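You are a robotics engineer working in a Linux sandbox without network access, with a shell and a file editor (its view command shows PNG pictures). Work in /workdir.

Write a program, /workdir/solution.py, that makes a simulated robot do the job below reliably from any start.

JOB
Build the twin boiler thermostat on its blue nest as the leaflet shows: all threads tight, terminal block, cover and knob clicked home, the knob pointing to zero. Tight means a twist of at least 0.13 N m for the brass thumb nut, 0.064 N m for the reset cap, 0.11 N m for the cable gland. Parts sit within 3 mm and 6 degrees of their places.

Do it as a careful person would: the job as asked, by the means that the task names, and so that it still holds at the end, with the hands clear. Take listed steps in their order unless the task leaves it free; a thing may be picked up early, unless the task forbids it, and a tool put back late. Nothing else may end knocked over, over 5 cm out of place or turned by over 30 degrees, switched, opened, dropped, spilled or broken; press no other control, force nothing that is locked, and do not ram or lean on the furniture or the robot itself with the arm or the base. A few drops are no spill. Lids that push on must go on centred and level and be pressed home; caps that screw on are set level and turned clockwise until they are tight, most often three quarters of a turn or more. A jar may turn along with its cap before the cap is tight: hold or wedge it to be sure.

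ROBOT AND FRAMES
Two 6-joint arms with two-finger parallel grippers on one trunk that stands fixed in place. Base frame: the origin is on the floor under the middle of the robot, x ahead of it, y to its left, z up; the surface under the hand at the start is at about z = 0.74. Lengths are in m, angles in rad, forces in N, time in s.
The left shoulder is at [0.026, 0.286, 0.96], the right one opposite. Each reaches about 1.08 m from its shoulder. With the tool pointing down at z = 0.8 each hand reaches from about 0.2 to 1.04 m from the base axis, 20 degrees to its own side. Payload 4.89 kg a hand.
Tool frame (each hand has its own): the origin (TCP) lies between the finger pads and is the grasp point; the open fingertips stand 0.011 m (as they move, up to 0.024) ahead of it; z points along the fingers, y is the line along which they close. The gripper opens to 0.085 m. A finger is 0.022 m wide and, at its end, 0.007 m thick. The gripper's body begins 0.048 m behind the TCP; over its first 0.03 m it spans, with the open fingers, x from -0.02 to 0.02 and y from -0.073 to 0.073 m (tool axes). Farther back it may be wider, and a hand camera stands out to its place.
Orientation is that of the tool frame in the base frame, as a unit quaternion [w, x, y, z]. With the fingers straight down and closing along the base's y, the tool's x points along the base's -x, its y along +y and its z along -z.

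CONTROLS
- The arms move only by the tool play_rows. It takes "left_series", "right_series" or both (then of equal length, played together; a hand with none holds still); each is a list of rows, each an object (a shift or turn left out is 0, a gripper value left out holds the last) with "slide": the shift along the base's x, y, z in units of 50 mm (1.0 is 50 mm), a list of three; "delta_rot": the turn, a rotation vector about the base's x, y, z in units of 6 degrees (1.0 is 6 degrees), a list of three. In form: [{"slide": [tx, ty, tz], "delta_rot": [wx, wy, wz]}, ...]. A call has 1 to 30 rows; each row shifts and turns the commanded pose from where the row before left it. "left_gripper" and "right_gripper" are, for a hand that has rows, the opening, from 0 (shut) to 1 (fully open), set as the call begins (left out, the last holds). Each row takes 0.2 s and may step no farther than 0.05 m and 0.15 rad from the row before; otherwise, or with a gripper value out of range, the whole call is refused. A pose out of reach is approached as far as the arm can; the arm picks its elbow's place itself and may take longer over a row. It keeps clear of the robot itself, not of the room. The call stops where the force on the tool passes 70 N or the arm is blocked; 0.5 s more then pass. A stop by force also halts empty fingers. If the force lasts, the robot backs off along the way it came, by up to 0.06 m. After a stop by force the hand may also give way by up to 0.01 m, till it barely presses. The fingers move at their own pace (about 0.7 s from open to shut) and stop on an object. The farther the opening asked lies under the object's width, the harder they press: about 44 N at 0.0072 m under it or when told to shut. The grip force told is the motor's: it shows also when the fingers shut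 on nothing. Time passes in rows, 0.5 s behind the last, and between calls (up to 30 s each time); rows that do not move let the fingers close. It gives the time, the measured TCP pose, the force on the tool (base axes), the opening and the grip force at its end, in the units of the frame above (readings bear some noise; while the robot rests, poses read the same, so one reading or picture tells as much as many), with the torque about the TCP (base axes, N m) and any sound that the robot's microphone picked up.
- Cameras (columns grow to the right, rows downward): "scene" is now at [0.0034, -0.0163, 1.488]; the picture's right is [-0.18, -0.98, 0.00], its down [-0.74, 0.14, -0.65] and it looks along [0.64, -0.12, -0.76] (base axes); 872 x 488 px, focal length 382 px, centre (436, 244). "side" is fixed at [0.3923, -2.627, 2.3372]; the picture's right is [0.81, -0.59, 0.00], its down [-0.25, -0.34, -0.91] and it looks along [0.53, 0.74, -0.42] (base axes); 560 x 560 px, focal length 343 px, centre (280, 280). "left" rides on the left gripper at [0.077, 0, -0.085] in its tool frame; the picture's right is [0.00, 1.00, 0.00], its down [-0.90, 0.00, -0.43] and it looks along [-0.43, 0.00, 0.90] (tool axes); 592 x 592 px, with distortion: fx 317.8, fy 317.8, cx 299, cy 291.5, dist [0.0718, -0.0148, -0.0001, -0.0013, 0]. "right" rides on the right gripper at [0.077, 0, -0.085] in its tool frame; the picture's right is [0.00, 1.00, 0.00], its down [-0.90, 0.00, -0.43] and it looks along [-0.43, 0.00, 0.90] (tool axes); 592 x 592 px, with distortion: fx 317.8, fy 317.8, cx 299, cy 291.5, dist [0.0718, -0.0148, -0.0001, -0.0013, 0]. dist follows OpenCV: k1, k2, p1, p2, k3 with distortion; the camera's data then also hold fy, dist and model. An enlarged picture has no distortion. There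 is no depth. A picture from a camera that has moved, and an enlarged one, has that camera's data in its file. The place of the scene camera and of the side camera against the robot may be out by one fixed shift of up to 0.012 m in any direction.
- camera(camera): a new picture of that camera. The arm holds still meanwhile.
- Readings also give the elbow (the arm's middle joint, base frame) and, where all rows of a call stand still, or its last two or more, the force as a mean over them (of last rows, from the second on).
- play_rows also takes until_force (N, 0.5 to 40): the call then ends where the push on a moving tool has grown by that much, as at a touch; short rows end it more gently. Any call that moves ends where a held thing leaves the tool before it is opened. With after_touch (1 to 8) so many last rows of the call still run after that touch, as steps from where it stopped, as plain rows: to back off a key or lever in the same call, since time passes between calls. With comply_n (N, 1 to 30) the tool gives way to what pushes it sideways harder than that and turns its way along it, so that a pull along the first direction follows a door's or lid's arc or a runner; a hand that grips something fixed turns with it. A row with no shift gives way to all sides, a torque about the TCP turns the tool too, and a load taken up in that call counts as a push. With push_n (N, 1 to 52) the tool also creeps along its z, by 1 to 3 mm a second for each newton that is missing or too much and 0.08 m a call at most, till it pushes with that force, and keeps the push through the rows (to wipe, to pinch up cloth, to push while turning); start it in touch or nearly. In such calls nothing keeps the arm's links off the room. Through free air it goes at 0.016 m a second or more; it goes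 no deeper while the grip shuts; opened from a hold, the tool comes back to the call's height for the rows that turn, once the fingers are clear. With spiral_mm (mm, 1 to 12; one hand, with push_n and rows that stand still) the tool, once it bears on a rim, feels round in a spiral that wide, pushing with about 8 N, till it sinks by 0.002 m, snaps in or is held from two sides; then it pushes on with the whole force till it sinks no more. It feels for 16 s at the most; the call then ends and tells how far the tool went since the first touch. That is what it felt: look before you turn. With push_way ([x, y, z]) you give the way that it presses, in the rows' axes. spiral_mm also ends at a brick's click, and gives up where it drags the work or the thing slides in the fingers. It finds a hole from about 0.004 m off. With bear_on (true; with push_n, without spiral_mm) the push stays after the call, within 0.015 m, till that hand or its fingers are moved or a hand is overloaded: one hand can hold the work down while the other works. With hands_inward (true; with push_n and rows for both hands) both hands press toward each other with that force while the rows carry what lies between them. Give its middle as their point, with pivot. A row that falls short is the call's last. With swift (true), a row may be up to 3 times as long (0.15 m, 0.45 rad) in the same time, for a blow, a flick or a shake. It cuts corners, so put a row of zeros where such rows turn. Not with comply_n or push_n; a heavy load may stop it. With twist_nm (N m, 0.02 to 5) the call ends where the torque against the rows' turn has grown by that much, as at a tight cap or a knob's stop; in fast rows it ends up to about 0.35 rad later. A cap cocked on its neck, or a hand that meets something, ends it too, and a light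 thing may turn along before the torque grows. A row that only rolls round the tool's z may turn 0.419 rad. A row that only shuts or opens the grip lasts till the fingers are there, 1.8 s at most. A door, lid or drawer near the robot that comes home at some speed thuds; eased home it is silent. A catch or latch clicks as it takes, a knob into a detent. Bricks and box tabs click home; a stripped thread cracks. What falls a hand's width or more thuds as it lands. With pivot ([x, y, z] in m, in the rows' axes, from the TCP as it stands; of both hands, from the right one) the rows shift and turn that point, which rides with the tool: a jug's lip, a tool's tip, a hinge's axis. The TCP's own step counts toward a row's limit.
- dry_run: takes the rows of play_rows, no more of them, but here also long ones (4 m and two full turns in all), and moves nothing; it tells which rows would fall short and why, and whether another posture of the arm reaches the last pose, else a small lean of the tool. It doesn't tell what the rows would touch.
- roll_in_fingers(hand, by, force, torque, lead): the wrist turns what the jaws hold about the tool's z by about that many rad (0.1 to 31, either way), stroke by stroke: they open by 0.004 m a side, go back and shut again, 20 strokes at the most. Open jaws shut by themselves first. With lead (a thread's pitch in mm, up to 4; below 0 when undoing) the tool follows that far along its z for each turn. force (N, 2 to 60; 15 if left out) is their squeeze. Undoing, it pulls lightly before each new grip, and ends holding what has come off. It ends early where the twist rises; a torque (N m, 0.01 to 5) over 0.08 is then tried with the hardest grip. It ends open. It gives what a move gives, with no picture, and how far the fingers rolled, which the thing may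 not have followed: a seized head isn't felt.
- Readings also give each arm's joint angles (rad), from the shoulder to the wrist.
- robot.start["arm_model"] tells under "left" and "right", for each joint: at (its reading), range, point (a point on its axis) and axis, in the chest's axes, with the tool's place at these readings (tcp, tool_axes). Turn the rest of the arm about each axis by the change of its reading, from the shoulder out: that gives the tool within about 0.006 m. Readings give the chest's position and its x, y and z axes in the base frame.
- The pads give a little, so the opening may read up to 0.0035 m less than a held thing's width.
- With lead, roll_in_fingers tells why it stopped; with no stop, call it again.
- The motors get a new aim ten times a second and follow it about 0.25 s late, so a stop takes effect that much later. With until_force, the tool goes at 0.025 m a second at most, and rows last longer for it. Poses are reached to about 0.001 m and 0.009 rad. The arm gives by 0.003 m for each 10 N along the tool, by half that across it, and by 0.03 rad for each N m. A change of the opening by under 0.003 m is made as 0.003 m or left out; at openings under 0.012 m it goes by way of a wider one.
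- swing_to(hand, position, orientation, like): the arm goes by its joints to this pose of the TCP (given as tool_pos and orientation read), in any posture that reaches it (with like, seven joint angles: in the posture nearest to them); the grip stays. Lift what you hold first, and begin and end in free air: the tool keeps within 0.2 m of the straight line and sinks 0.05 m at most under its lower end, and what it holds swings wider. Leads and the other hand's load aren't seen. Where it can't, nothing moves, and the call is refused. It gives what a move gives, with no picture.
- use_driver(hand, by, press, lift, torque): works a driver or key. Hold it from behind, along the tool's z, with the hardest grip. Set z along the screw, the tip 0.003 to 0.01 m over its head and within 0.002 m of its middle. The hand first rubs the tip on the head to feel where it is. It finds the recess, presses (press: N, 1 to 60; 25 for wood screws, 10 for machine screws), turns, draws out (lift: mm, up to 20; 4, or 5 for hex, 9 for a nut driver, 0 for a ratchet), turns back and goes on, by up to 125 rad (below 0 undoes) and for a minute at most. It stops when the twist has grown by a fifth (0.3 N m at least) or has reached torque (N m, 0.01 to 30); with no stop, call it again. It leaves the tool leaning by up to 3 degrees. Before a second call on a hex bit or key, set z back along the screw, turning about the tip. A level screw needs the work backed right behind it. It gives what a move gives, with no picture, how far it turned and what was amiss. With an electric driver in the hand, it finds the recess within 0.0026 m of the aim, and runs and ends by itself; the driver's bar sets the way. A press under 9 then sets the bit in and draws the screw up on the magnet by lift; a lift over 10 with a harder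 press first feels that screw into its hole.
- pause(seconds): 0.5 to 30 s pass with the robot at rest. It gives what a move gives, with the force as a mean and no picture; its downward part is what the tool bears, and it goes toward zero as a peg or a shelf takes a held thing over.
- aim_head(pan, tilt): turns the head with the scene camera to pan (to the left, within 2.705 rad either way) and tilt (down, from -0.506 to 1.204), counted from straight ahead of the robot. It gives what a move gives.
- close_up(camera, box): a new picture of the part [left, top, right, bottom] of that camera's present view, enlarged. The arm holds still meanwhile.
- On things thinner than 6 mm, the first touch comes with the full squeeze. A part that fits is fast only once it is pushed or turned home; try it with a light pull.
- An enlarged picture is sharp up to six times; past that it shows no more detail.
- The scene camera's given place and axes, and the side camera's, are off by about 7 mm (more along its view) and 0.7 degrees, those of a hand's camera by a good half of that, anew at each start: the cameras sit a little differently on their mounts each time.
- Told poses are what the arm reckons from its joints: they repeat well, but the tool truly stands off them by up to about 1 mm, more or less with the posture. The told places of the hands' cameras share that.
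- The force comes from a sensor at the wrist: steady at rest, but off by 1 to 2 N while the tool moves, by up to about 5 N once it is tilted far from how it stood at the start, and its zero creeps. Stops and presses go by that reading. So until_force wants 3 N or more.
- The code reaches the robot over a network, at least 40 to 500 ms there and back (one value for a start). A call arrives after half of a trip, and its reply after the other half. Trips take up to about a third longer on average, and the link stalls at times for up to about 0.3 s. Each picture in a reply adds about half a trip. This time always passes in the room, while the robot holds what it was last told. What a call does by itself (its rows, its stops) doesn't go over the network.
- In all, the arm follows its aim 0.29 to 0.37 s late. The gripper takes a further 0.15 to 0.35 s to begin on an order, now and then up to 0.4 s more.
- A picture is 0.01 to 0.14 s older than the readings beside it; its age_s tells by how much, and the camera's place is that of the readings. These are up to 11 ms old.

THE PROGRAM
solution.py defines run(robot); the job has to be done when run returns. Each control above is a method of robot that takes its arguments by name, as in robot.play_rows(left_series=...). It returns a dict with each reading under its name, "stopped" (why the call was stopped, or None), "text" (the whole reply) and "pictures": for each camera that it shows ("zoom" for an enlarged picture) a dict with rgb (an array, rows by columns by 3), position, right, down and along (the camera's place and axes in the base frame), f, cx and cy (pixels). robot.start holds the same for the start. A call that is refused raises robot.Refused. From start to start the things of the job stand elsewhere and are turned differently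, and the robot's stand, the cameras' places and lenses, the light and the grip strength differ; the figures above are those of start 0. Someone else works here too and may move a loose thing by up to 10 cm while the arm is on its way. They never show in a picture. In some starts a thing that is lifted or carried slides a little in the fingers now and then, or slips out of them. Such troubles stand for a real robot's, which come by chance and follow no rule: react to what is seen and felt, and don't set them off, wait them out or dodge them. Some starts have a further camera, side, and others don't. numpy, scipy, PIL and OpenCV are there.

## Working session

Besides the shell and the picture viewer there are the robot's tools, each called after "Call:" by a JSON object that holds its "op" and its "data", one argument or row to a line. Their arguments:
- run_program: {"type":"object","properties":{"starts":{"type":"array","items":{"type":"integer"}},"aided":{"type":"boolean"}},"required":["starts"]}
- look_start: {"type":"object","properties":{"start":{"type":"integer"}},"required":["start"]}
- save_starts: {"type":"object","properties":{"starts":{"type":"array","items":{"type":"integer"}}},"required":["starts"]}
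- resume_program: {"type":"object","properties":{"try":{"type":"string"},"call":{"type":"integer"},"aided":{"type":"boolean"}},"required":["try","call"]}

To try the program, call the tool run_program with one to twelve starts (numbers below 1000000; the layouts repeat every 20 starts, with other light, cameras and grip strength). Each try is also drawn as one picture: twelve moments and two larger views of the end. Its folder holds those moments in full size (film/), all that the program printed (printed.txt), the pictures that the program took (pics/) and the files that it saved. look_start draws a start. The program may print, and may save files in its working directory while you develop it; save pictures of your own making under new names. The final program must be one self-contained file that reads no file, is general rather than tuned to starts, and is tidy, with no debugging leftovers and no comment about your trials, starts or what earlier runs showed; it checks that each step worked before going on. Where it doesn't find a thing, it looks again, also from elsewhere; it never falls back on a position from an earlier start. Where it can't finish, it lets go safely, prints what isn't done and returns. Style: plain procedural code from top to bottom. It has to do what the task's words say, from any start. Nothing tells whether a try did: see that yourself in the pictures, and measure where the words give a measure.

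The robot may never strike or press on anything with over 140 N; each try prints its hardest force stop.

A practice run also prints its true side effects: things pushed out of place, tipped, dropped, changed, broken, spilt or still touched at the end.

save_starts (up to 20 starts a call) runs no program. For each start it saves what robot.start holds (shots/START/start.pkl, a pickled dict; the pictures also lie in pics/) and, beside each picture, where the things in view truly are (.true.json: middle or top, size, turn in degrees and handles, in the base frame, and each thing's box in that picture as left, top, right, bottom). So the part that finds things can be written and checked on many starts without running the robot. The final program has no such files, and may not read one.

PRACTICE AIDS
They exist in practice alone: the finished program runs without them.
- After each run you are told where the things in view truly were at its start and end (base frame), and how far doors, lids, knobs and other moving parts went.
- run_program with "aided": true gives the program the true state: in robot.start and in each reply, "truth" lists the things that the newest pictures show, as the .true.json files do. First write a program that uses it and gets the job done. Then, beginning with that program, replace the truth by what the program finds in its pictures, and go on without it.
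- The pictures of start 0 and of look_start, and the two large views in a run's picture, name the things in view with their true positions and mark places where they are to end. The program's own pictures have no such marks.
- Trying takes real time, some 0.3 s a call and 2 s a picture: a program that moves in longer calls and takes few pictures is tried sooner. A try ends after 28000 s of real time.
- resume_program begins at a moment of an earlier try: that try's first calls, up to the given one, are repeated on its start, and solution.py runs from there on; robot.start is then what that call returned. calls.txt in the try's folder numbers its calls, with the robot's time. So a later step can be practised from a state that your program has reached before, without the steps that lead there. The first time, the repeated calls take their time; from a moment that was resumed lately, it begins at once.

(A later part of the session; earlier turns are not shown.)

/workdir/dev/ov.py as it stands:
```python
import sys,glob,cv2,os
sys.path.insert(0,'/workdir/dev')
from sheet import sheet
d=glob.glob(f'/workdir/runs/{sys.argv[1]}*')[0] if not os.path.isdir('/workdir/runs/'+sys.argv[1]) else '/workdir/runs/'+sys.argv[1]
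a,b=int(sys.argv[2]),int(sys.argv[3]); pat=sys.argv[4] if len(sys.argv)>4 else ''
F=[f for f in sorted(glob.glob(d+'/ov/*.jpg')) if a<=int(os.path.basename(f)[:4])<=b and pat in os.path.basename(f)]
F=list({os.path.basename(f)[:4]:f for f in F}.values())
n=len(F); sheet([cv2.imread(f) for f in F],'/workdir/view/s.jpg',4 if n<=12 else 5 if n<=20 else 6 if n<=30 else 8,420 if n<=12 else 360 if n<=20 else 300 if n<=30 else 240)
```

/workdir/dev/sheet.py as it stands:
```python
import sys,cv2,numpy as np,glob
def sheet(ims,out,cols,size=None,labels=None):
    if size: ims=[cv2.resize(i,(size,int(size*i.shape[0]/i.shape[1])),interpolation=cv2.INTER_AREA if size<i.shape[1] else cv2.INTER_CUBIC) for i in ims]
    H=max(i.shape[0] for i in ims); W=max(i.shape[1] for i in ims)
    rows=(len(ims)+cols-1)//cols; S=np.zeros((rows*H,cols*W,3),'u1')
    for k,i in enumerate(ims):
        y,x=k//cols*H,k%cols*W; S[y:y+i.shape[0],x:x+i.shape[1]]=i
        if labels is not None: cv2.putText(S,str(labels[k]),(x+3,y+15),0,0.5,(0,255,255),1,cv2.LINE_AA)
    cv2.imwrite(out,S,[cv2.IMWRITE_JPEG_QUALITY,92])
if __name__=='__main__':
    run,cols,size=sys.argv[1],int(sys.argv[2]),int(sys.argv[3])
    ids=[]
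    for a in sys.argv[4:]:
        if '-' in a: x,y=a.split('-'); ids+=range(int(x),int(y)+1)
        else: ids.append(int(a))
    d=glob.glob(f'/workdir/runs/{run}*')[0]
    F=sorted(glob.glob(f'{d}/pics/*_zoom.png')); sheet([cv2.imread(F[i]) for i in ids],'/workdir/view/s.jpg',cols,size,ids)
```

```bash
cd /workdir; grep -v '      pic' runs/014_start43/log.txt | cut -c1-220 | awk '/^  \[553 /{p=1} p{print} /^    \[574 /{exit}' | tail -16;  grep -v '      pic' runs/014_start43/log.txt | cut -c1-220 | awk '/^  \[591 /{p=1} p{print} /^    \[613 /{exit}' | tail -14; grep -v '      pic' runs/014_start43/log.txt | cut -c1-220 | awk '/^  \[650 /{p=1} p{print} /#65[5]/{exit}'; python3 dev/ov.py 014_start43 554 660 cover; sed -n '565,576p' runs/014_start43/calls.txt | cut -c1-200
```

```text
      in hand cover slide 0.18 scores [0.43 0.7 ] d[0. 0. 0.] r[-0. -0. -0.] n490 gap70.8
    #568 953.9 play_rows {'right_series': 1} -> [368.45  55.72 106.15] F[ 1.5 -0.4 -0.5] Tz0.050 gap70.8 g48 e[-0.78  0.34 -0.91][-0.26  0.18 -0.32] 
    #569 955.7 play_rows {'right_series': 5, 'until_force': 4} -> [368.15  56.92  98.25] F[ 1.4 -0.5 -1. ] Tz0.040 gap70.8 g47 e[-0.29 -0.08  5.9 ][-0.3  -0.14 -0.34]! {'stopped': 'stopped in row 5 (right hand): the forc
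      insert cover True h[-0.2] off[ 0.57 -0.45] calls1
    #570 957.0 play_rows {'right_series': 1, 'right_gripper': 0.908} -> [368.05  56.82  98.35] F[ 1.8 -0.3 -0.5] Tz0.040 gap77.2 g0 e[-0.1  0.1  0.1][-0.04 -0.    0.11] 
    #571 959.2 play_rows {'right_series': 7} -> [368.05   7.22 147.55] F[ 1.5 -0.5 -0.6] Tz0.080 gap77.2 g0 e[-0.05  0.36 -0.04][0.06 0.15 0.15] 
      fit cover v1 d[ 0.78 -0.58 -0.12] r[-0.01  0.01  0.36] s0.68
      stayed cover True d[ 0.78 -0.58 -0.12] r[-0.01  0.01  0.36] []
CHECKPOINT call 572 t 959.20
  [572 t959 r1533] cover [371.  91.  88.] up[1. 0. 0.] right w58 z63.1 45>45 way1.0 to [370.  90.  38.] up[0. 0. 1.] 6s
    #573 970.2 play_rows {'right_series': 18, 'right_gripper': 0.753} -> [451.19  91.17 141.63] F[-0.4  1.2  0.5] Tz-0.010 gap64.0 g0 e[-0.18  0.46 -0.04][ 0.17 -0.36 -0.15] 
      fit cover v1 d[-0.18  0.36 -0.09] r[-0.03  0.04  0.34] s0.51
      fit cover v1 d[-0.18  0.39 -0.09] r[-0.02  0.04  0.34] s0.44
      fit cover v1 d[-0.16  2.67 -0.02] r[-0.01  0.02  0.48] s0.20
      fit cover v1 d[-0.16  2.66 -0.03] r[-0.02  0.02  0.48] s0.21
    [574 t970 r1540] TAKE FAILED cover lost
    #608 1050.8 play_rows {'right_series': 5, 'until_force': 4} -> [367.51  57.74  98.33] F[ 2.1  0.3 -1.3] Tz0.000 gap70.8 g47 e[-0.43  0.15  7.22][-0.37  0.09  0.37]! {'stopped': 'stopped in row 5 (right hand): the for
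      insert cover True h[0.17] off[0.13 0.31] calls1
    #609 1052.3 play_rows {'right_series': 1, 'right_gripper': 0.908} -> [367.51  57.64  98.23] F[ 2.2 -0.2 -1.1] Tz0.030 gap78.0 g0 e[-0.1  0.  -0.1][ 0.51 -0.11 -0.04] 
    #610 1054.5 play_rows {'right_series': 7} -> [368.01   8.24 146.93] F[ 1.6 -0.2 -1.3] Tz0.030 gap78.0 g0 e[ 0.02  0.04 -0.87][ 0.51 -0.11 -0.04] 
      fit cover v1 d[ 0.1   0.89 -0.1 ] r[-0.04  0.02  0.9 ] s0.67
      stayed cover True d[ 0.1   0.89 -0.1 ] r[-0.04  0.02  0.9 ] []
CHECKPOINT call 611 t 1054.50
  [611 t1054 r1637] cover [369.  90.  88.] up[1. 0. 0.] right w58 z63.1 45>45 way1.0 to [370.  90.  38.] up[0. 0. 1.] 6s
    #612 1065.5 play_rows {'right_series': 18, 'right_gripper': 0.753} -> [449.87  90.65 142.1 ] F[-0.1  0.6  1.5] Tz0.000 gap64.0 g0 e[-0.72 -0.04 -0.45][-0.07  0.17 -0.3 ] 
      fit cover v1 d[-0.   -0.26 -0.09] r[-0.03  0.04 -0.3 ] s0.44
      fit cover v1 d[-0.   -0.29 -0.08] r[-0.03  0.04 -0.31] s0.51
      fit cover v1 d[ 0.07  2.07 -0.02] r[-0.02  0.01 -0.05] s0.19
      fit cover v1 d[ 0.07  2.09 -0.02] r[-0.02  0.01 -0.04] s0.19
    [613 t1066 r1646] TAKE FAILED cover lost
  [650 t1150 r1741] cover [369.  89.  88.] up[ 1.  0. -0.] right w58 z63.1 45>45 way1.0 to [370.  90.  38.] up[0. 0. 1.] 7s
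    #651 1161.1 play_rows {'right_series': 16, 'right_gripper': 0.753} -> [425.44 146.44 141.43] F[-0.8  0.6  2.2] Tz0.020 gap64.0 g0 e[-1.37  0.44 -0.45][ 0.16  0.11 -0.31] 
      fit cover v1 d[ 0.59 -0.3  -0.01] r[-0.05  0.03  0.14] s0.54
      fit cover v1 d[ 0.57 -0.27 -0.01] r[-0.03  0.05  0.14] s0.46
      fit cover v1 d[-0.97  1.38  0.01] r[-0.01  0.01  0.3 ] s0.20
      fit cover v1 d[-0.97  1.38  0.01] r[-0.01  0.01  0.3 ] s0.20
    #653 1162.5 play_rows {'right_series': 1} -> [421.05 143.21 135.22] F[-0.2  0.9  1.7] Tz0.070 gap64.0 g0 e[-0.46  0.36  0.13][-0.04 -0.12 -0.22] 
    #654 1164.9 play_rows {'right_series': 8, 'until_force': 6.0} -> [403.05 124.71 109.12] F[-0.5  0.   2.2] Tz-0.040 gap64.0 g0 e[-0.46  0.86 -0.65][-0.17  0.18 -0.2 ] 
      fit cover v1 d[ 0.5  -0.08 -0.04] r[-0.01  0.06  0.08] s0.51
      fit cover v2 d[-0.22 -0.    0.07] r[-0.09 -0.02 -0.09] s0.45
    #656 1166.8 play_rows {'right_series': 4, 'until_force': 6.0} -> [396.61 117.38  99.66] F[-0.4  0.9  1.5] Tz0.040 gap64.0 g0 e[-0.51  0.41 -0.41][ 0.26 -0.03 -0.59] 
    #657 1168.8 play_rows {'right_series': 1, 'right_gripper': 0.0} -> [396.51 117.38  99.76] F[0.2 1.6 1.3] Tz0.100 gap58.0 g47 e[-0.51  0.51 -0.31][ 0.08  0.09 -0.55] 
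      fit cover in hand v1 d[ 0.08 -0.02 -0.11] r[0.19 0.04 0.01] s0.48 at [19.01 -0.02 35.4 ]
    #659 1171.2 play_rows {'right_series': 7} -> [396.79 117.43 169.35] F[-0.5  1.   0.1] Tz0.040 gap58.0 g47 e[-0.31  0.21 -0.41][ 0.08  0.09 -0.55] 
    #660 1174.9 play_rows {'right_series': 14} -> [369.99  78.23 151.55] F[ 2.1 -0.7 -1.4] Tz0.090 gap58.0 g47 e[-0.56  0.6  -0.84][0.25 0.23 0.06] 
      in hand cover slide 0.06 scores [0.42 0.62] d[0. 0. 0.] r[-0.  0. -0.] n536 gap58.0
    #662 1176.6 play_rows {'right_series': 3} -> [370.68  78.32 100.37] F[ 1.  -0.6 -2.2] Tz0.070 gap58.0 g47 e[-0.71  0.29 -0.46][ 0.38  0.02 -0.31] 
    #663 1178.2 play_rows {'right_series': 4, 'until_force': 6.0} -> [370.18  78.92  85.07] F[ 1.  -0.3 -2.3] Tz0.040 gap58.0 g47 e[-0.26  0.49 -0.38][ 0.55 -0.09 -0.17] 
      in hand cover slide 0.18 scores [0.43 0.62] d[0. 0. 0.] r[-0.  0. -0.] n536 gap58.0
    #665 1179.4 play_rows {'right_series': 1} -> [370.1   78.44  84.85] F[ 1.5 -0.6 -1.6] Tz0.060 gap58.0 g47 e[-0.28  0.77 -0.52][0.21 0.27 0.01] 
    #666 1181.0 play_rows {'right_series': 5, 'until_force': 4} -> [370.2   78.24  76.45] F[ 0.8  0.  -1.1] Tz0.010 gap58.0 g48 e[-0.51  0.95  5.94][0.37 0.16 0.15]! {'stopped': 'stopped in row 5 (right hand): the force 
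      insert cover True h[-0.54] off[-0.08  0.43] calls1
    #667 1183.2 play_rows {'right_series': 1, 'right_gripper': 0.753} -> [370.3   78.34  76.45] F[ 1.4  0.1 -1.3] Tz0.010 gap64.4 g0 e[ 0.1 -0.1  0. ][0. 0. 0.] 
    #668 1185.3 play_rows {'right_series': 7} -> [371.4   29.24 126.05] F[ 1.7  0.2 -1.8] Tz-0.020 gap64.4 g0 e[ 0.52 -0.19  0.13][0. 0. 0.] 
      fit cover v1 d[-0.51 -0.19 -0.12] r[-0.02 -0.04  0.17] s0.52
      stayed cover True d[-0.51 -0.19 -0.12] r[-0.02 -0.04  0.17] []
CHECKPOINT call 669 t 1185.30
  [669 t1185 r1775] cover [370.  89.  38.] up[-0.  0.  1.] right w58 z51.0 0>0 way1.0 to SEAT 0s
    #670 1187.9 play_rows {'right_series': 7, 'right_gripper': 0.753} -> [370.63  89.83 131.32] F[0.6 0.1 0.4] Tz-0.020 gap64.4 g0 e[ 0.93 -0.66  1.2 ][-0.21  0.16 -0.06] 
      fit cover v1 d[-0.01  0.41  0.04] r[-0.   -0.03  0.1 ] s0.75
      fit cover v1 d[-0.06  0.41  0.02] r[-0.   -0.04  0.1 ] s0.59
      fit cover v1 d[ 0.3  -0.44 -0.02] r[ 0.   -0.01  0.1 ] s0.24
      fit cover v1 d[ 0.29 -0.44 -0.02] r[ 0.   -0.01  0.1 ] s0.24
    #672 1189.3 play_rows {'right_series': 1} -> [370.22  88.8  119.53] F[ 1.1 -0.6  0.3] Tz0.000 gap64.4 g0 e[ 0.3  -1.1   0.32][-0.44  0.19 -0.22] 
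    #673 1191.4 play_rows {'right_series': 7, 'until_force': 6.0} -> [369.32  89.2   85.33] F[ 0.5  0.1 -0.3] Tz-0.010 gap64.4 g0 e[ 0.05 -0.64  0.24][-0.09  0.22 -0.38] 
      fit cover v1 d[-0.12  0.    0.02] r[ 0.   -0.04  0.  ] s0.63
      fit cover v2 d[0.06 0.   0.05] r[-0.   -0.06  0.  ] s0.76
    #675 1193.3 play_rows {'right_series': 4, 'until_force': 6.0} -> [369.79  89.47  70.37] F[ 0.2 -0.6  0. ] Tz0.000 gap64.4 g0 e[ 0.14 -0.65  0.2 ][-0.33  0.39 -0.09] 
    #676 1195.4 play_rows {'right_series': 1, 'right_gripper': 0.0} -> [369.69  89.37  70.77] F[ 0.9 -1.3  0.4] Tz0.000 gap58.0 g47 e[ 0.04 -0.55  0.6 ][-0.33  0.39 -0.09] 
      fit cover in hand v1 d[ 0.13  0.44 -0.13] r[-0.01 -0.18 -0.08] s0.49 at [ 0.02  0.48 32.09]
    #678 1197.9 play_rows {'right_series': 7} -> [370.01  89.3  140.4 ] F[ 0.8  0.4 -1.2] Tz-0.020 gap58.0 g47 e[-0.16 -0.65  0.1 ][-0.33  0.39 -0.09] 
    #679 1202.1 play_rows {'right_series': 15} -> [ -0.29 -89.61 176.4 ] F[ 1.4 -0.1 -1.9] Tz0.000 gap58.0 g48 e[-0.12 -0.24  0.29][-0.27 -0.16 -0.14] 
      in hand cover slide 0.13 scores [0.21 0.55] d[0. 0. 0.] r[-0.  0. -0.] n528 gap58.0
      group v1 d[ 0.49 -0.21 -0.03] r[ 0.   -0.01 -0.17] s0.55
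    #682 1205.0 play_rows {'right_series': 5} -> [  0.45   1.17 229.83] F[ 0.9 -0.2 -0.1] Tz0.000 gap58.0 g48 e[ 0.23 -0.71 -0.44][-0.16  0.01 -0.1 ] 
    #683 1206.3 play_rows {'right_series': 3, 'until_force': 6.0} -> [ -0.65   0.87 216.03] F[ 0.5  0.7 -0.2] Tz-0.010 gap58.0 g47 e[ 0.28 -0.07  0.04][-0.13 -0.23 -0.07] 
      in hand cover slide 0.08 scores [0.21 0.58] d[0. 0. 0.] r[-0.  0. -0.] n528 gap58.0
      group v2 d[ 0.49 -0.21 -0.03] r[ 0.   -0.01 -0.17] s0.56
    #686 1208.3 play_rows {'right_series': 1} -> [ -0.61   0.52 215.3 ] F[ 0.9  0.7 -1. ] Tz0.000 gap58.0 g47 e[-0.02  0.52 -0.22][-0.09 -0.62 -0.02] 
    #687 1213.5 play_rows {'right_series': 22, 'until_force': 8} -> [ -0.51   0.82 148.2 ] F[ 0.4 -0.5  1.8] Tz-0.020 gap58.0 g48 e[-0.02  1.02  8.43][ 0.18 -0.45  0.1 ]! {'stopped': 'stopped in row 22 (right hand): the 
      insert cover True h[1.65] off[-0.21  0.83] calls1
    #688 1216.2 play_rows {'right_series': 10, 'push_n': 35} -> [ -0.11   0.92 147.  ] F[-5.6 -4.1 34.2] Tz-0.020 gap58.0 g48 e[ 0.1 -0.4 -1.2][0. 0. 0.]! {'heard': 'snap'}
       | right joints allow a turn about the tool's z of: [4.189, -1.745] / heard: snap
    #689 1218.8 play_rows {'right_series': 1, 'right_gripper': 0.753} -> [ -0.11   0.92 147.  ] F[1.8 0.1 0.1] Tz-0.020 gap64.4 g0 e[0. 0. 0.][ 0.08 -0.08  0.  ] 
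    #690 1220.3 play_rows {'right_series': 4} -> [  0.19  -0.18 201.7 ] F[ 1.2 -0.2  0.1] Tz-0.020 gap64.4 g0 e[ -0.9  -0.3 -15.3][-0.24  0.24 -0.08]! 
       | right joints allow a turn about the tool's z of: [4.189, -1.745]
      fit cover v1 d[0.21 0.21 0.03] r[ 0.05 -0.11 -0.01] s0.75
      stayed cover True d[0.21 0.21 0.03] r[ 0.05 -0.11 -0.01] ['snap']
CHECKPOINT call 691 t 1220.30
  [691 t1220 r1824] gland [380. -80.  12.] up[ 1.   -0.02 -0.01] right w23 z11.1 46>45 way1.0 to gland ring 2s
    #692 1228.0 play_rows {'right_series': 23, 'right_gripper': 0.339} -> [292.74 -97.6  102.28] F[ 2.   0.1 -0.3] Tz-0.180 gap29.2 g0 e[0.21 0.1  0.01][-0.11 -0.08 -0.18] 
      fit gland v1 d[ 0.7  -1.83 -0.64] r[-0.94 -0.19  0.02] s0.86
    #694 1229.7 play_rows {'right_series': 3} -> [333.26 -89.17  62.64] F[1.2 0.  0.1] Tz-0.110 gap29.2 g0 e[ 0.35 -0.14 -0.39][ 0.2  -0.21 -0.39] 
    #695 1231.8 play_rows {'right_series': 7, 'until_force': 6.0} -> [357.76 -83.67  38.84] F[ 1.3  0.6 -0.2] Tz-0.140 gap29.2 g0 e[ 0.99 -0.29 -0.19][ 0.11 -0.3  -0.  ] 
      fit gland v1 d[ 0.52 -0.07  0.21] r[ 0.08  0.01 -0.12] s0.81
      fit gland v2 d[-0.44  0.77  0.11] r[ 0.19  0.02 -0.48] s0.77
    #697 1233.6 play_rows {'right_series': 4, 'until_force': 6.0} -> [367.31 -82.1   27.97] F[ 2.1 -0.5 -0.2] Tz-0.180 gap29.2 g0 e[ 0.82 -0.1  -0.8 ][ 0.2  -0.03 -0.05] 
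    #698 1235.2 play_rows {'right_series': 1, 'right_gripper': 0.0} -> [367.21 -82.1   28.07] F[ 2.2 -0.3  0.3] Tz-0.200 gap23.2 g48 e[ 0.82 -0.   -0.7 ][ 0.2  -0.03 -0.05] 
      fit gland in hand v1 d[0.09 0.03 0.06] r[-0.03 -0.05 -0.03] s0.80 at [ 2.19  0.23 21.78]
    #700 1237.6 play_rows {'right_series': 7} -> [367.58 -82.78  98.66] F[ 1.2 -0.9 -1. ] Tz-0.120 gap23.2 g48 e[ 0.52 -0.3  -0.4 ][ 0.2  -0.03 -0.05] 
    #701 1241.3 play_rows {'right_series': 14} -> [314.58 -73.18 105.26] F[-1.  -0.3  1.3] Tz-0.070 gap23.2 g48 e[ 0.76 -0.27 -0.61][-0.02 -0.04  0.12] 
      in hand gland slide 0.1 scores [0.69 0.68] d[0. 0. 0.] r[-0.  0. -0.] n562 gap23.2
      group v1 d[ 0.53  0.56 -0.  ] r[ 0.   -0.   -0.03] s0.72
    #704 1243.4 play_rows {'right_series': 4} -> [ 339.01 -116.25   58.55] F[-1.2  1.6  2. ] Tz-0.020 gap23.2 g47 e[ 0.61 -0.05 -0.6 ][-0.1   0.09  0.09] 
    #705 1245.0 play_rows {'right_series': 4, 'until_force': 6.0} -> [ 339.11 -116.45   42.95] F[-1.2  0.6  2.5] Tz-0.030 gap23.2 g48 e[ 0.26  0.08 -1.19][-0.18  0.21  0.06] 
      in hand gland slide 0.07 scores [0.65 0.64] d[0. 0. 0.] r[-0.  0. -0.] n562 gap23.2
      group v2 d[0.57 0.65 0.  ] r[ 0.   -0.    0.14] s0.68
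    #708 1246.5 play_rows {'right_series': 1} -> [ 339.25 -116.22   43.58] F[-1.3  0.3  1.9] Tz-0.050 gap23.2 g47 e[ 0.05 -0.05 -1.15][-0.26  0.33 -0.14] 
    #709 1248.5 play_rows {'right_series': 6, 'until_force': 8} -> [ 339.25 -115.82   32.88] F[-0.7  0.8  1.5] Tz-0.010 gap23.2 g48 e[ 0.23 -0.17  5.68][ 0.06 -0.07 -0.33]! {'stopped': 'stopped in row 6 (right hand): the
      insert gland True h[-2.66] off[0.44 0.06] calls1
    #710 1249.8 play_rows {'right_series': 1, 'right_gripper': 0.339} -> [ 339.25 -115.82   32.88] F[-0.4  0.8  1.5] Tz0.030 gap28.8 g0 e[0. 0. 0.][0. 0. 0.] 
    #711 1252.0 play_rows {'right_series': 7} -> [382.75 -91.12  82.48] F[-0.7  1.5  1. ] Tz0.010 gap28.8 g0 e[ 0.01 -0.32  0.34][0. 0. 0.] 
      fit gland v1 d[ 0.47 -0.23 -0.01] r[-0.38  0.02 -0.  ] s0.74
      stayed gland True d[ 0.47 -0.23 -0.01] r[-0.38  0.02 -0.  ] []
CHECKPOINT call 712 t 1252.00
  [712 t1252 r1850] gland [ 325. -124.   19.] up[ 0.01 -0.    1.  ] right w23 z11.3 0>0 way1.0 to SEAT 0s
    #713 1255.3 play_rows {'right_series': 10, 'right_gripper': 0.339} -> [ 324.21 -123.59   99.79] F[ 1.  -0.1 -0.4] Tz0.000 gap28.8 g0 e[ 0.36 -0.48  0.2 ][-0.29  0.19 -0.29] 
      fit gland v1 d[-0.32  0.25 -0.01] r[ 0.43  0.43 -0.  ] s0.65
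    #715 1256.5 play_rows {'right_series': 1} -> [ 323.67 -124.34   90.31] F[ 0.7 -0.2  0.8] Tz0.000 gap28.8 g0 e[ 0.13 -0.12  0.59][-0.44 -0.13 -0.1 ] 
    #716 1258.8 play_rows {'right_series': 8, 'until_force': 6.0} -> [ 324.67 -123.94   54.71] F[ 0.3 -0.3 -0.2] Tz0.000 gap28.8 g0 e[ 0.3  -0.54  0.38][-0.52  0.13  0.09] 
      fit gland v1 d[ 0.25 -0.11 -0.02] r[-0.04 -0.11  0.  ] s0.76
      fit gland v2 d[-0.12  0.04 -0.  ] r[0.   0.12 0.  ] s0.69
    #718 1260.7 play_rows {'right_series': 4, 'until_force': 6.0} -> [ 323.93 -124.57   39.4 ] F[0.8 0.2 0.6] Tz0.000 gap28.8 g0 e[-0.29 -0.07 -0.12][-0.05 -0.16  0.27] 
    #719 1262.0 play_rows {'right_series': 1, 'right_gripper': 0.0} -> [ 323.93 -124.57   39.5 ] F[1.  0.5 0.9] Tz0.000 gap22.4 g48 e[-0.29 -0.07 -0.02][-0.05 -0.16  0.27] 
      fit gland in hand v1 d[0.09 0.85 0.06] r[ 0.01 -0.07 -0.  ] s0.78 at [-0.54  0.35 20.35]
    #721 1264.5 play_rows {'right_series': 7} -> [ 323.52 -124.27  109.93] F[ 1.4 -0.2 -1.2] Tz-0.020 gap22.4 g47 e[-0.09  0.03 -0.02][-0.03 -0.05  0.27] 
    #722 1266.9 play_rows {'right_series': 8} -> [ 65.32  -0.77 206.53] F[ 0.8 -1.  -0.5] Tz-0.010 gap22.4 g48 e[-0.45  0.39  0.42][-0.34  0.03  0.14] 
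      in hand gland slide 0.03 scores [0.68 0.68] d[0. 0. 0.] r[ 0.  0. -0.] n594 gap22.4
      group v1 d[ 0.23 -0.    0.02] r[-0.01  0.01 -0.05] s0.60
    #725 1269.0 play_rows {'right_series': 2} -> [ 66.71   0.24 202.15] F[0.7 0.6 1.3] Tz0.000 gap22.4 g48 e[-0.04 -0.65  0.44][-0.19  0.06 -0.06] 
    #726 1270.5 play_rows {'right_series': 4, 'until_force': 6.0} -> [ 65.81  -0.66 186.95] F[0.8 0.  0. ] Tz0.010 gap22.4 g48 e[-0.53 -0.79  0.27][ 0.07  0.11 -0.26] 
      in hand gland slide 0.04 scores [0.45 0.71] d[0. 0. 0.] r[ 0.  0. -0.] n594 gap22.4
      group v2 d[0.26 0.06 0.03] r[-0.01  0.02 -0.06] s0.59
    #729 1272.5 play_rows {'right_series': 1} -> [ 64.91   0.5  186.97] F[ 0.6  0.5 -0.8] Tz0.010 gap22.4 g48 e[ 0.11 -0.09  0.12][-0.25  0.17  0.02] 
< truncated lines 135-444 >
...6] 
    #983 1778.6 play_rows {'right_series': 3} -> [ 65.69   2.16 103.56] F[ 0.5  0.  -1.2] Tz-0.010 gap22.8 g47 e[-0.7  -1.   -3.11][0.4  0.28 0.04] 
    #984 1779.9 play_rows {'right_series': 3} -> [ 65.69   2.16 103.56] F[-0.2  0.5 -0.4] Tz-0.020 gap22.8 g48 e[-0.7  -1.   -3.11][0.38 0.24 0.33] 
    #985 1781.3 play_rows {'right_series': 3} -> [ 65.59   2.06 103.56] F[ 0.4  0.5 -0.4] Tz-0.010 gap22.8 g47 e[-0.8  -0.9  -3.11][ 0.27  0.27 -0.11] 
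      tighten gland 0.011 calls12
    #986 1782.6 play_rows {'right_series': 1, 'right_gripper': 0.333} -> [ 65.69   2.06 103.56] F[ 0.5  0.2 -0.7] Tz-0.010 gap28.4 g0 e[-0.8  -1.   -3.11][ 0.27  0.27 -0.11] 
    #987 1785.5 play_rows {'right_series': 11} -> [ 65.99   2.06 103.06] F[1.3 0.1 0.6] Tz-0.020 gap28.4 g0 e[-0.8  -1.3  -3.61][-0.05 -0.5   0.13] 
    #988 1787.5 play_rows {'right_series': 3, 'right_gripper': 0.174} -> [ 65.89   2.06 103.16] F[ 1.2 -0.1  0.6] Tz-0.020 gap23.2 g47 e[-0.7  -1.6  -3.71][ 0.07 -0.5   0.02] 
    #989 1791.0 play_rows {'right_series': 14, 'twist_nm': 0.09} -> [ 65.89   1.96 103.26] F[ 0.1  0.5 -0.6] Tz-0.020 gap23.2 g47 e[-0.8  -1.6  -3.61][ 0.57 -0.3   0.18] 
       | right joints allow a turn about the tool's z of: [0.175, -5.76]
    #990 1792.4 play_rows {'right_series': 1, 'right_gripper': 0.333} -> [ 65.89   1.96 103.26] F[-0.1  0.4 -0.7] Tz-0.020 gap28.8 g0 e[-0.8  -1.6  -3.61][ 0.46 -0.33  0.28] 
    #991 1794.1 play_rows {'right_series': 5} -> [ 65.69   1.86 103.36] F[ 1.2  0.1 -1.2] Tz0.010 gap28.8 g0 e[-0.9  -1.4  -3.51][-0.04  0.47  0.13] 
    #992 1796.7 play_rows {'right_series': 3, 'right_gripper': 0.174} -> [ 65.79   1.86 103.36] F[ 1.1 -0.1 -1.1] Tz0.010 gap22.8 g47 e[-1.   -1.6  -3.41][-0.04  0.47  0.02] 
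    #993 1798.0 play_rows {'right_series': 3} -> [ 65.79   1.86 103.36] F[-0.4  0.  -0.6] Tz0.010 gap22.8 g47 e[-1.   -1.6  -3.41][-0.06  0.47  0.38] 
    #994 1799.4 play_rows {'right_series': 3} -> [ 65.89   1.96 103.36] F[-0.4  0.2 -0.6] Tz-0.010 gap22.8 g47 e[-0.9  -1.7  -3.41][0.4  0.39 0.12] 
    #995 1800.7 play_rows {'right_series': 3} -> [ 65.79   1.86 103.36] F[ 0.4  0.1 -1.7] Tz-0.020 gap22.8 g47 e[-1.   -1.6  -3.41][0.38 0.35 0.23] 
    #996 1802.0 play_rows {'right_series': 3} -> [ 65.79   1.86 103.36] F[ 0.4  0.7 -0.7] Tz-0.030 gap22.8 g47 e[-1.   -1.6  -3.41][ 0.37  0.31 -0.03] 
    #997 1803.4 play_rows {'right_series': 3} -> [ 65.79   1.86 103.36] F[ 0.2  0.5 -0.6] Tz-0.030 gap22.8 g48 e[-1.   -1.6  -3.41][0.28 0.17 0.28] 
    #998 1804.7 play_rows {'right_series': 3} -> [ 65.79   1.86 103.36] F[ 0.8  0.1 -0.2] Tz-0.010 gap22.8 g46 e[-1.   -1.6  -3.41][0.15 0.21 0.02] 
    #999 1806.1 play_rows {'right_series': 3} -> [ 65.79   1.96 103.36] F[ 0.2  0.6 -0.6] Tz-0.030 gap22.8 g47 e[-0.9  -1.6  -3.41][0.17 0.7  0.06] 
    #1000 1807.4 play_rows {'right_series': 3} -> [ 65.79   1.96 103.46] F[ 0.3  0.5 -0.5] Tz-0.010 gap22.8 g47 e[-0.9  -1.6  -3.31][-0.04  0.15 -0.06] 
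    #1001 1808.8 play_rows {'right_series': 3} -> [ 65.59   1.86 103.36] F[ 1.1 -0.2 -0.8] Tz-0.010 gap22.8 g47 e[-1.   -1.4  -3.41][0.11 0.01 0.01] 
      tighten gland 0.000 calls12
    #1002 1810.5 play_rows {'right_series': 1, 'right_gripper': 0.333} -> [ 65.69   1.86 103.36] F[ 0.9  0.1 -1.2] Tz-0.010 gap28.4 g0 e[-1.   -1.5  -3.41][0.11 0.01 0.01] 
    #1003 1813.5 play_rows {'right_series': 11} -> [ 65.89   1.86 102.76] F[ 0.6  0.1 -0.8] Tz0.000 gap28.4 g0 e[-1.   -1.7  -4.01][ 0.23 -0.43  0.1 ] 
    #1004 1815.4 play_rows {'right_series': 3, 'right_gripper': 0.174} -> [ 65.69   1.86 103.56] F[ 0.9  0.4 -0.7] Tz-0.020 gap23.2 g47 e[-1.1  -1.8  -3.71][ 0.12 -0.43 -0.02] 
    #1005 1819.0 play_rows {'right_series': 14, 'twist_nm': 0.09} -> [ 65.69   2.06 103.86] F[ 0.6 -0.6 -0.7] Tz-0.020 gap23.2 g47 e[-0.9  -1.8  -3.41][ 0.33 -0.31  0.05] 
       | right joints allow a turn about the tool's z of: [0.175, -5.76]
    #1006 1820.3 play_rows {'right_series': 1, 'right_gripper': 0.333} -> [ 65.59   2.06 103.96] F[ 0.3 -0.6 -1. ] Tz-0.020 gap28.4 g0 e[-0.9  -1.7  -3.31][ 0.33 -0.31  0.16] 
    #1007 1822.2 play_rows {'right_series': 5} -> [ 65.69   1.96 103.76] F[ 0.4 -0.3 -0.7] Tz-0.030 gap28.8 g0 e[-1.   -1.8  -3.51][0.01 0.52 0.36] 
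    #1008 1824.5 play_rows {'right_series': 3, 'right_gripper': 0.174} -> [ 65.59   1.96 104.06] F[ 0.5 -0.6  1.4] Tz-0.020 gap23.2 g47 e[-1.   -1.8  -2.71][ 0.02  0.52 -0.15] 
    #1009 1825.9 play_rows {'right_series': 3} -> [ 65.69   2.16 104.06] F[0.4 0.3 1.6] Tz-0.030 gap23.2 g47 e[-0.8  -1.9  -2.71][-0.05  0.41 -0.01] 
    #1010 1827.2 play_rows {'right_series': 3} -> [ 65.79   2.16 104.06] F[0.5 0.3 1.8] Tz0.000 gap23.2 g47 e[-0.8  -2.   -2.71][0.13 0.33 0.05] 
    #1011 1828.6 play_rows {'right_series': 3} -> [ 65.89   2.26 104.06] F[ 0.6 -0.6  2.2] Tz0.010 gap23.2 g47 e[-0.7  -2.1  -2.71][0.08 0.32 0.2 ] 
    #1012 1829.9 play_rows {'right_series': 3} -> [ 65.79   2.36 104.06] F[ 0.9 -0.2  2.4] Tz-0.010 gap23.2 g47 e[-0.6  -2.   -2.71][-0.11  0.26  0.2 ] 
    #1013 1831.3 play_rows {'right_series': 3} -> [ 65.99   2.36 104.06] F[0.8 0.  2.1] Tz-0.020 gap23.2 g47 e[-0.6  -2.2  -2.71][0.29 0.15 0.26] 
    #1014 1832.6 play_rows {'right_series': 3} -> [ 65.19   2.06 103.86] F[ 1.8 -0.2  1.5] Tz-0.010 gap23.2 g47 e[-0.9  -1.4  -2.91][0.16 0.44 0.1 ] 
    #1015 1834.0 play_rows {'right_series': 3} -> [ 65.19   2.06 103.86] F[ 0.4 -0.4  1.9] Tz-0.020 gap23.2 g47 e[-0.9  -1.4  -2.91][-0.03  0.39  0.19] 
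    #1016 1835.3 play_rows {'right_series': 3} -> [ 65.29   2.16 103.86] F[1.1 0.2 1.8] Tz0.000 gap23.2 g47 e[-0.8  -1.5  -2.91][0.28 0.3  0.08] 
    #1017 1836.6 play_rows {'right_series': 3} -> [ 65.29   2.26 103.86] F[1.5 0.5 1.7] Tz-0.020 gap23.2 g47 e[-0.7  -1.5  -2.91][0.24 0.28 0.3 ] 
      tighten gland 0.039 calls12
    #1018 1838.4 play_rows {'right_series': 1, 'right_gripper': 0.333} -> [ 65.19   2.06 103.36] F[ 1.6  0.4 -0.7] Tz0.000 gap28.4 g0 e[-0.9  -1.4  -3.41][0.24 0.28 0.3 ] 
    #1019 1841.3 play_rows {'right_series': 11} -> [ 65.19   2.06 103.46] F[ 0.3  0.4 -0.4] Tz-0.020 gap28.4 g0 e[-0.9  -1.4  -3.31][ 0.21 -0.46  0.08] 
    #1020 1843.7 play_rows {'right_series': 3, 'right_gripper': 0.174} -> [ 66.09   2.06 103.46] F[ 0.3 -0.1 -0.2] Tz-0.020 gap23.2 g46 e[-0.8  -1.9  -3.11][ 0.21 -0.46  0.08] 
    #1021 1847.3 play_rows {'right_series': 14, 'twist_nm': 0.09} -> [ 65.69   2.06 103.56] F[-0.1  0.1  3. ] Tz-0.010 gap23.2 g47 e[-0.8  -1.5  -3.01][ 0.41  0.02 -0.13] 
       | right joints allow a turn about the tool's z of: [0.175, -5.76]
    #1022 1848.7 play_rows {'right_series': 1, 'right_gripper': 0.333} -> [ 65.69   2.06 103.06] F[-0.1 -0.3 -0.6] Tz-0.010 gap28.4 g0 e[-0.8  -1.5  -3.51][0.4  0.02 0.23] 
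    #1023 1850.4 play_rows {'right_series': 5} -> [ 65.39   1.86 103.26] F[ 0.1 -0.6 -0.2] Tz-0.020 gap28.4 g0 e[-1.   -1.2  -3.31][0.01 0.6  0.25] 
    #1024 1852.8 play_rows {'right_series': 3, 'right_gripper': 0.174} -> [ 65.39   1.86 103.36] F[ 0.4 -0.2 -0.6] Tz-0.020 gap23.2 g47 e[-1.1  -1.   -3.21][0.01 0.6  0.14] 
    #1025 1854.1 play_rows {'right_series': 3} -> [ 65.29   1.86 103.36] F[ 0.6  0.7 -1.1] Tz-0.030 gap23.2 g47 e[-1.1  -0.9  -3.21][-0.01  0.59  0.24] 
    #1026 1855.4 play_rows {'right_series': 3} -> [ 65.39   1.96 103.36] F[ 0.4  0.  -0.7] Tz-0.040 gap23.2 g47 e[-1.   -1.   -3.21][-0.13  0.63  0.07] 
    #1027 1856.8 play_rows {'right_series': 3} -> [ 65.19   1.86 103.36] F[0.6 0.4 0.1] Tz-0.040 gap23.2 g48 e[-1.1  -0.8  -3.21][-0.08  0.49  0.13] 
    #1028 1858.2 play_rows {'right_series': 3} -> [ 65.29   1.96 103.46] F[ 0.6 -0.1 -1.5] Tz-0.010 gap23.2 g46 e[-1.   -0.9  -3.11][0.35 0.38 0.24] 
    #1029 1859.5 play_rows {'right_series': 3} -> [ 65.29   1.96 103.46] F[ 0.2  0.3 -0.5] Tz-0.030 gap23.2 g47 e[-1.   -0.9  -3.11][0.32 0.35 0.14] 
    #1030 1860.9 play_rows {'right_series': 3} -> [ 65.29   1.96 103.46] F[ 0.6 -0.5 -1. ] Tz-0.010 gap23.2 g47 e[-1.   -0.9  -3.11][0.18 0.38 0.13] 
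    #1031 1862.2 play_rows {'right_series': 3} -> [ 65.29   1.96 103.46] F[-0.7 -0.1 -0.2] Tz-0.020 gap23.2 g47 e[-1.   -0.9  -3.11][0.08 0.26 0.23] 
    #1032 1863.6 play_rows {'right_series': 3} -> [ 65.29   1.96 103.46] F[ 0.6 -0.2 -0.8] Tz-0.030 gap23.2 g47 e[-1.   -0.9  -3.11][0.04 0.25 0.36] 
    #1033 1864.9 play_rows {'right_series': 3} -> [ 65.19   1.96 103.46] F[ 0.1 -0.2 -0.8] Tz-0.020 gap23.2 g47 e[-1.   -0.8  -3.11][ 0.    0.25 -0.08] 
      tighten gland 0.011 calls12
    #1034 1866.7 play_rows {'right_series': 1, 'right_gripper': 0.333} -> [ 66.29   1.76 103.46] F[-0.3  0.1 -0.3] Tz-0.030 gap28.8 g0 e[-1.2  -1.9  -3.11][ 0.    0.25 -0.08] 
    #1035 1869.6 play_rows {'right_series': 11} -> [ 65.79   1.96 103.06] F[ 0.2  0.5 -0.3] Tz-0.010 gap28.8 g0 e[-1.   -1.4  -3.51][ 0.25 -0.17  0.34] 
    #1036 1872.2 play_rows {'right_series': 3, 'right_gripper': 0.174} -> [ 65.89   1.96 103.16] F[ 0.3  0.5 -0.3] Tz-0.020 gap22.8 g47 e[-1.   -1.7  -3.61][ 0.25 -0.17  0.23] 
    #1037 1875.7 play_rows {'right_series': 14, 'twist_nm': 0.09} -> [ 65.89   1.76 103.56] F[ 0.2  0.  -0.8] Tz0.000 gap22.8 g47 e[-1.2  -1.7  -3.21][ 0.19 -0.36 -0.04] 
       | right joints allow a turn about the tool's z of: [0.175, -5.76]
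    #1038 1877.5 play_rows {'right_series': 1, 'right_gripper': 0.333} -> [ 65.99   1.86 103.36] F[ 0.2  0.2 -0.5] Tz0.000 gap28.4 g0 e[-1.1  -1.8  -3.41][ 0.19 -0.36  0.1 ] 
    #1039 1879.2 play_rows {'right_series': 5} -> [ 65.59   1.76 103.66] F[0.8 0.2 0.7] Tz-0.020 gap28.4 g0 e[-1.2  -1.4  -3.11][0.15 0.36 0.13] 
    #1040 1881.5 play_rows {'right_series': 3, 'right_gripper': 0.174} -> [ 66.09   2.06 103.46] F[-0.1  0.5  2.7] Tz-0.030 gap23.2 g47 e[-1.1  -1.9  -2.91][0.26 0.32 0.03] 
    #1041 1882.9 play_rows {'right_series': 3} -> [ 66.19   2.16 103.46] F[0.4 0.4 1.6] Tz-0.040 gap23.2 g47 e[-1.   -2.   -2.91][0.05 0.25 0.16] 
    #1042 1884.2 play_rows {'right_series': 3} -> [ 66.19   2.26 103.46] F[1.1 0.3 2.7] Tz-0.020 gap23.2 g47 e[-0.9  -2.   -2.91][-0.11  0.31  0.26] 
    #1043 1885.6 play_rows {'right_series': 3} -> [ 66.29   2.36 103.46] F[0.8 0.4 2.5] Tz-0.020 gap23.2 g47 e[-0.8  -2.1  -2.91][0.14 0.18 0.27] 
    #1044 1887.0 play_rows {'right_series': 3} -> [ 66.29   2.46 103.46] F[ 0.7 -0.4  2.8] Tz-0.020 gap23.2 g47 e[-0.7  -2.1  -2.91][-0.02  0.23  0.37] 
    #1045 1888.3 play_rows {'right_series': 3} -> [ 66.09   2.56 103.76] F[0.5 0.2 2.9] Tz-0.020 gap23.2 g48 e[-0.6  -1.9  -2.61][0.28 0.18 0.07] 
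    #1046 1889.7 play_rows {'right_series': 3} -> [ 66.19   2.16 103.76] F[1.6 0.  2.2] Tz-0.020 gap23.2 g48 e[-1.   -2.   -2.61][0.15 0.07 0.17] 
    #1047 1891.0 play_rows {'right_series': 3} -> [ 66.19   2.16 103.76] F[ 0.9 -0.5  2.3] Tz-0.010 gap23.2 g48 e[-1.   -2.   -2.61][0.04 0.23 0.26] 
    #1048 1892.3 play_rows {'right_series': 3} -> [ 65.79   2.16 103.76] F[1.2 0.5 2.6] Tz-0.010 gap23.2 g47 e[-1.   -1.6  -2.61][0.17 0.12 0.39] 
    #1049 1893.7 play_rows {'right_series': 3} -> [ 65.79   2.26 103.76] F[0.2 0.1 2.3] Tz-0.010 gap23.2 g46 e[-0.9  -1.6  -2.61][0.01 0.18 0.11] 
      tighten gland 0.012 calls12
    #1050 1895.0 play_rows {'right_series': 1, 'right_gripper': 0.333} -> [ 65.79   2.26 102.66] F[ 0.1  0.  -0.6] Tz-0.010 gap28.8 g0 e[-0.9  -1.6  -3.71][ 0.02  0.18 -0.05] 
    #1051 1898.0 play_rows {'right_series': 11} -> [ 65.69   2.26 102.96] F[ 0.2  0.8 -0.2] Tz-0.010 gap28.8 g0 e[-0.9  -1.5  -3.41][ 0.33 -0.59  0.24] 
    #1052 1899.9 play_rows {'right_series': 3, 'right_gripper': 0.174} -> [ 65.69   2.26 102.96] F[0.3 1.  0.1] Tz-0.020 gap22.8 g46 e[-0.6  -1.6  -3.71][ 0.33 -0.59  0.12] 
    #1053 1917.8 roll_in_fingers {'hand': 'right', 'by': -31, 'force': 40, 'lead': -1.2} -> [ 65.89   1.96 108.86] F[ 0.7  0.  -1.6] Tz-0.030 gap22.8 g48 e[-0.9  -1.8   2.19][ 0.65 -0.77 -9.74]! {'stopped': 'it has come 
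       | fingers rolled: -2.967 / strokes: 2 / stopped: it has come off its thread and is still held
    #1054 1918.7 play_rows {'right_series': 1, 'right_gripper': 0.0} -> [ 65.89   1.96 108.86] F[ 0.4  0.1 -1.3] Tz-0.020 gap22.8 g48 e[0. 0. 0.][0. 0. 0.] 
      screw gland False turned 6.80
    #1055 1920.7 play_rows {'right_series': 6} -> [ 66.09   1.86 158.76] F[ 0.3 -0.4 -1. ] Tz-0.010 gap22.8 g48 e[-0.1 -0.2 -0.1][0. 0. 0.] 
    [1055 t1921 r2611] PUT FAILED gland held
    [1055 t1921 r2611] SET ASIDE gland gap22.8
    #1056 1921.6 play_rows {'right_series': 1, 'right_gripper': 0.0} -> [ 65.99   1.86 158.66] F[ 0.5 -0.4 -0.7] Tz-0.010 gap22.8 g48 e[-0.1 -0.1 -0.2][0. 0. 0.] 
    #1057 1928.8 play_rows {'right_series': 26} -> [ 325.29 -126.24  111.76] F[0.9 0.6 0.4] Tz-0.020 gap22.8 g47 e[-0.85 -0.25 -0.76][-0.15 -0.1   0.18] 
      in hand gland slide 4.06 scores [0.52 0.25] d[ 0.74  0.06 -3.79] r[-0.02  2.65  0.08] n586 gap22.8
      group v1 d[ 0.27  0.5  -0.01] r[-0.   -0.   -0.06] s0.72
    #1060 1930.7 play_rows {'right_series': 3} -> [ 325.29 -124.52   62.02] F[ 0.7  0.6 -0.3] Tz0.000 gap22.8 g48 e[-0.1  -0.83 -0.24][0.22 0.18 0.33] 
    #1061 1932.3 play_rows {'right_series': 4, 'until_force': 6.0} -> [ 324.49 -125.62   46.42] F[0.6 0.1 0.1] Tz-0.010 gap22.8 g48 e[-0.45 -0.6  -0.33][-0.04 -0.04  0.01] 
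      in hand gland slide 0.04 scores [0.66 0.66] d[0. 0. 0.] r[-0.  0. -0.] n535 gap22.8
      group v2 d[ 0.59  0.55 -0.02] r[ 0.    0.   -0.21] s0.68
    #1064 1933.8 play_rows {'right_series': 1} -> [ 324.73 -124.67   46.34] F[ 0.5  0.  -0.6] Tz-0.010 gap22.8 g48 e[-0.18 -0.68 -0.49][-0.3  -0.26 -0.16] 
    #1065 1935.4 play_rows {'right_series': 5, 'until_force': 8} -> [ 324.33 -125.47   36.04] F[1.6 0.9 0.1] Tz-0.010 gap22.8 g48 e[-0.7  -0.36  6.54][0.08 0.02 0.15]! {'stopped': 'stopped in row 5 (right hand): the forc
    #1066 1941.9 play_rows {'right_series': 3, 'push_n': 10, 'spiral_mm': 4, 'push_way': [0, 0, -1]} -> [ 323.53 -123.77   36.04] F[ 0.3 -0.4 -0.6] Tz-0.030 gap22.8 g48 e[1.7 0.8 0. ][-0.69  0.09  0.33]! {'stopped': 'sto
       | right joints allow a turn about the tool's z of: [2.967, -2.967] / the right tool went since the first touch: [0.0016, 0.001, 0.0001] / stopped in row 3 (right hand): it sank and bears again, or is held from two
      insert gland True h[-2.47] off[0.97 0.96] calls2
    #1067 1943.2 play_rows {'right_series': 1, 'right_gripper': 0.339} -> [ 323.53 -123.77   36.04] F[ 0.7 -0.5 -1. ] Tz-0.030 gap29.2 g0 e[0. 0. 0.][0. 0. 0.] 
    #1068 1945.4 play_rows {'right_series': 7} -> [ 322.03 -126.17  105.84] F[ 0.7  1.  -1.5] Tz-0.040 gap29.2 g0 e[ 0.22 -0.1  -0.13][0. 0. 0.] 
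      fit gland v1 d[ 0.32  1.04 -0.01] r[ 1.05  0.9  -0.  ] s0.58
      stayed gland True d[ 0.32  1.04 -0.01] r[ 1.05  0.9  -0.  ] []
CHECKPOINT call 1069 t 1945.40
ABORT time guard
[1069 t1945 r2633] end rss 294
565 951.3 s play_rows
566 952.6 s play_rows
567 952.8 s close_up
568 953.9 s play_rows
569 955.7 s play_rows
570 957.0 s play_rows
571 959.2 s play_rows
572 959.3 s close_up
573 970.2 s play_rows
574 970.5 s close_up
575 976.1 s play_rows
576 976.2 s close_up
```

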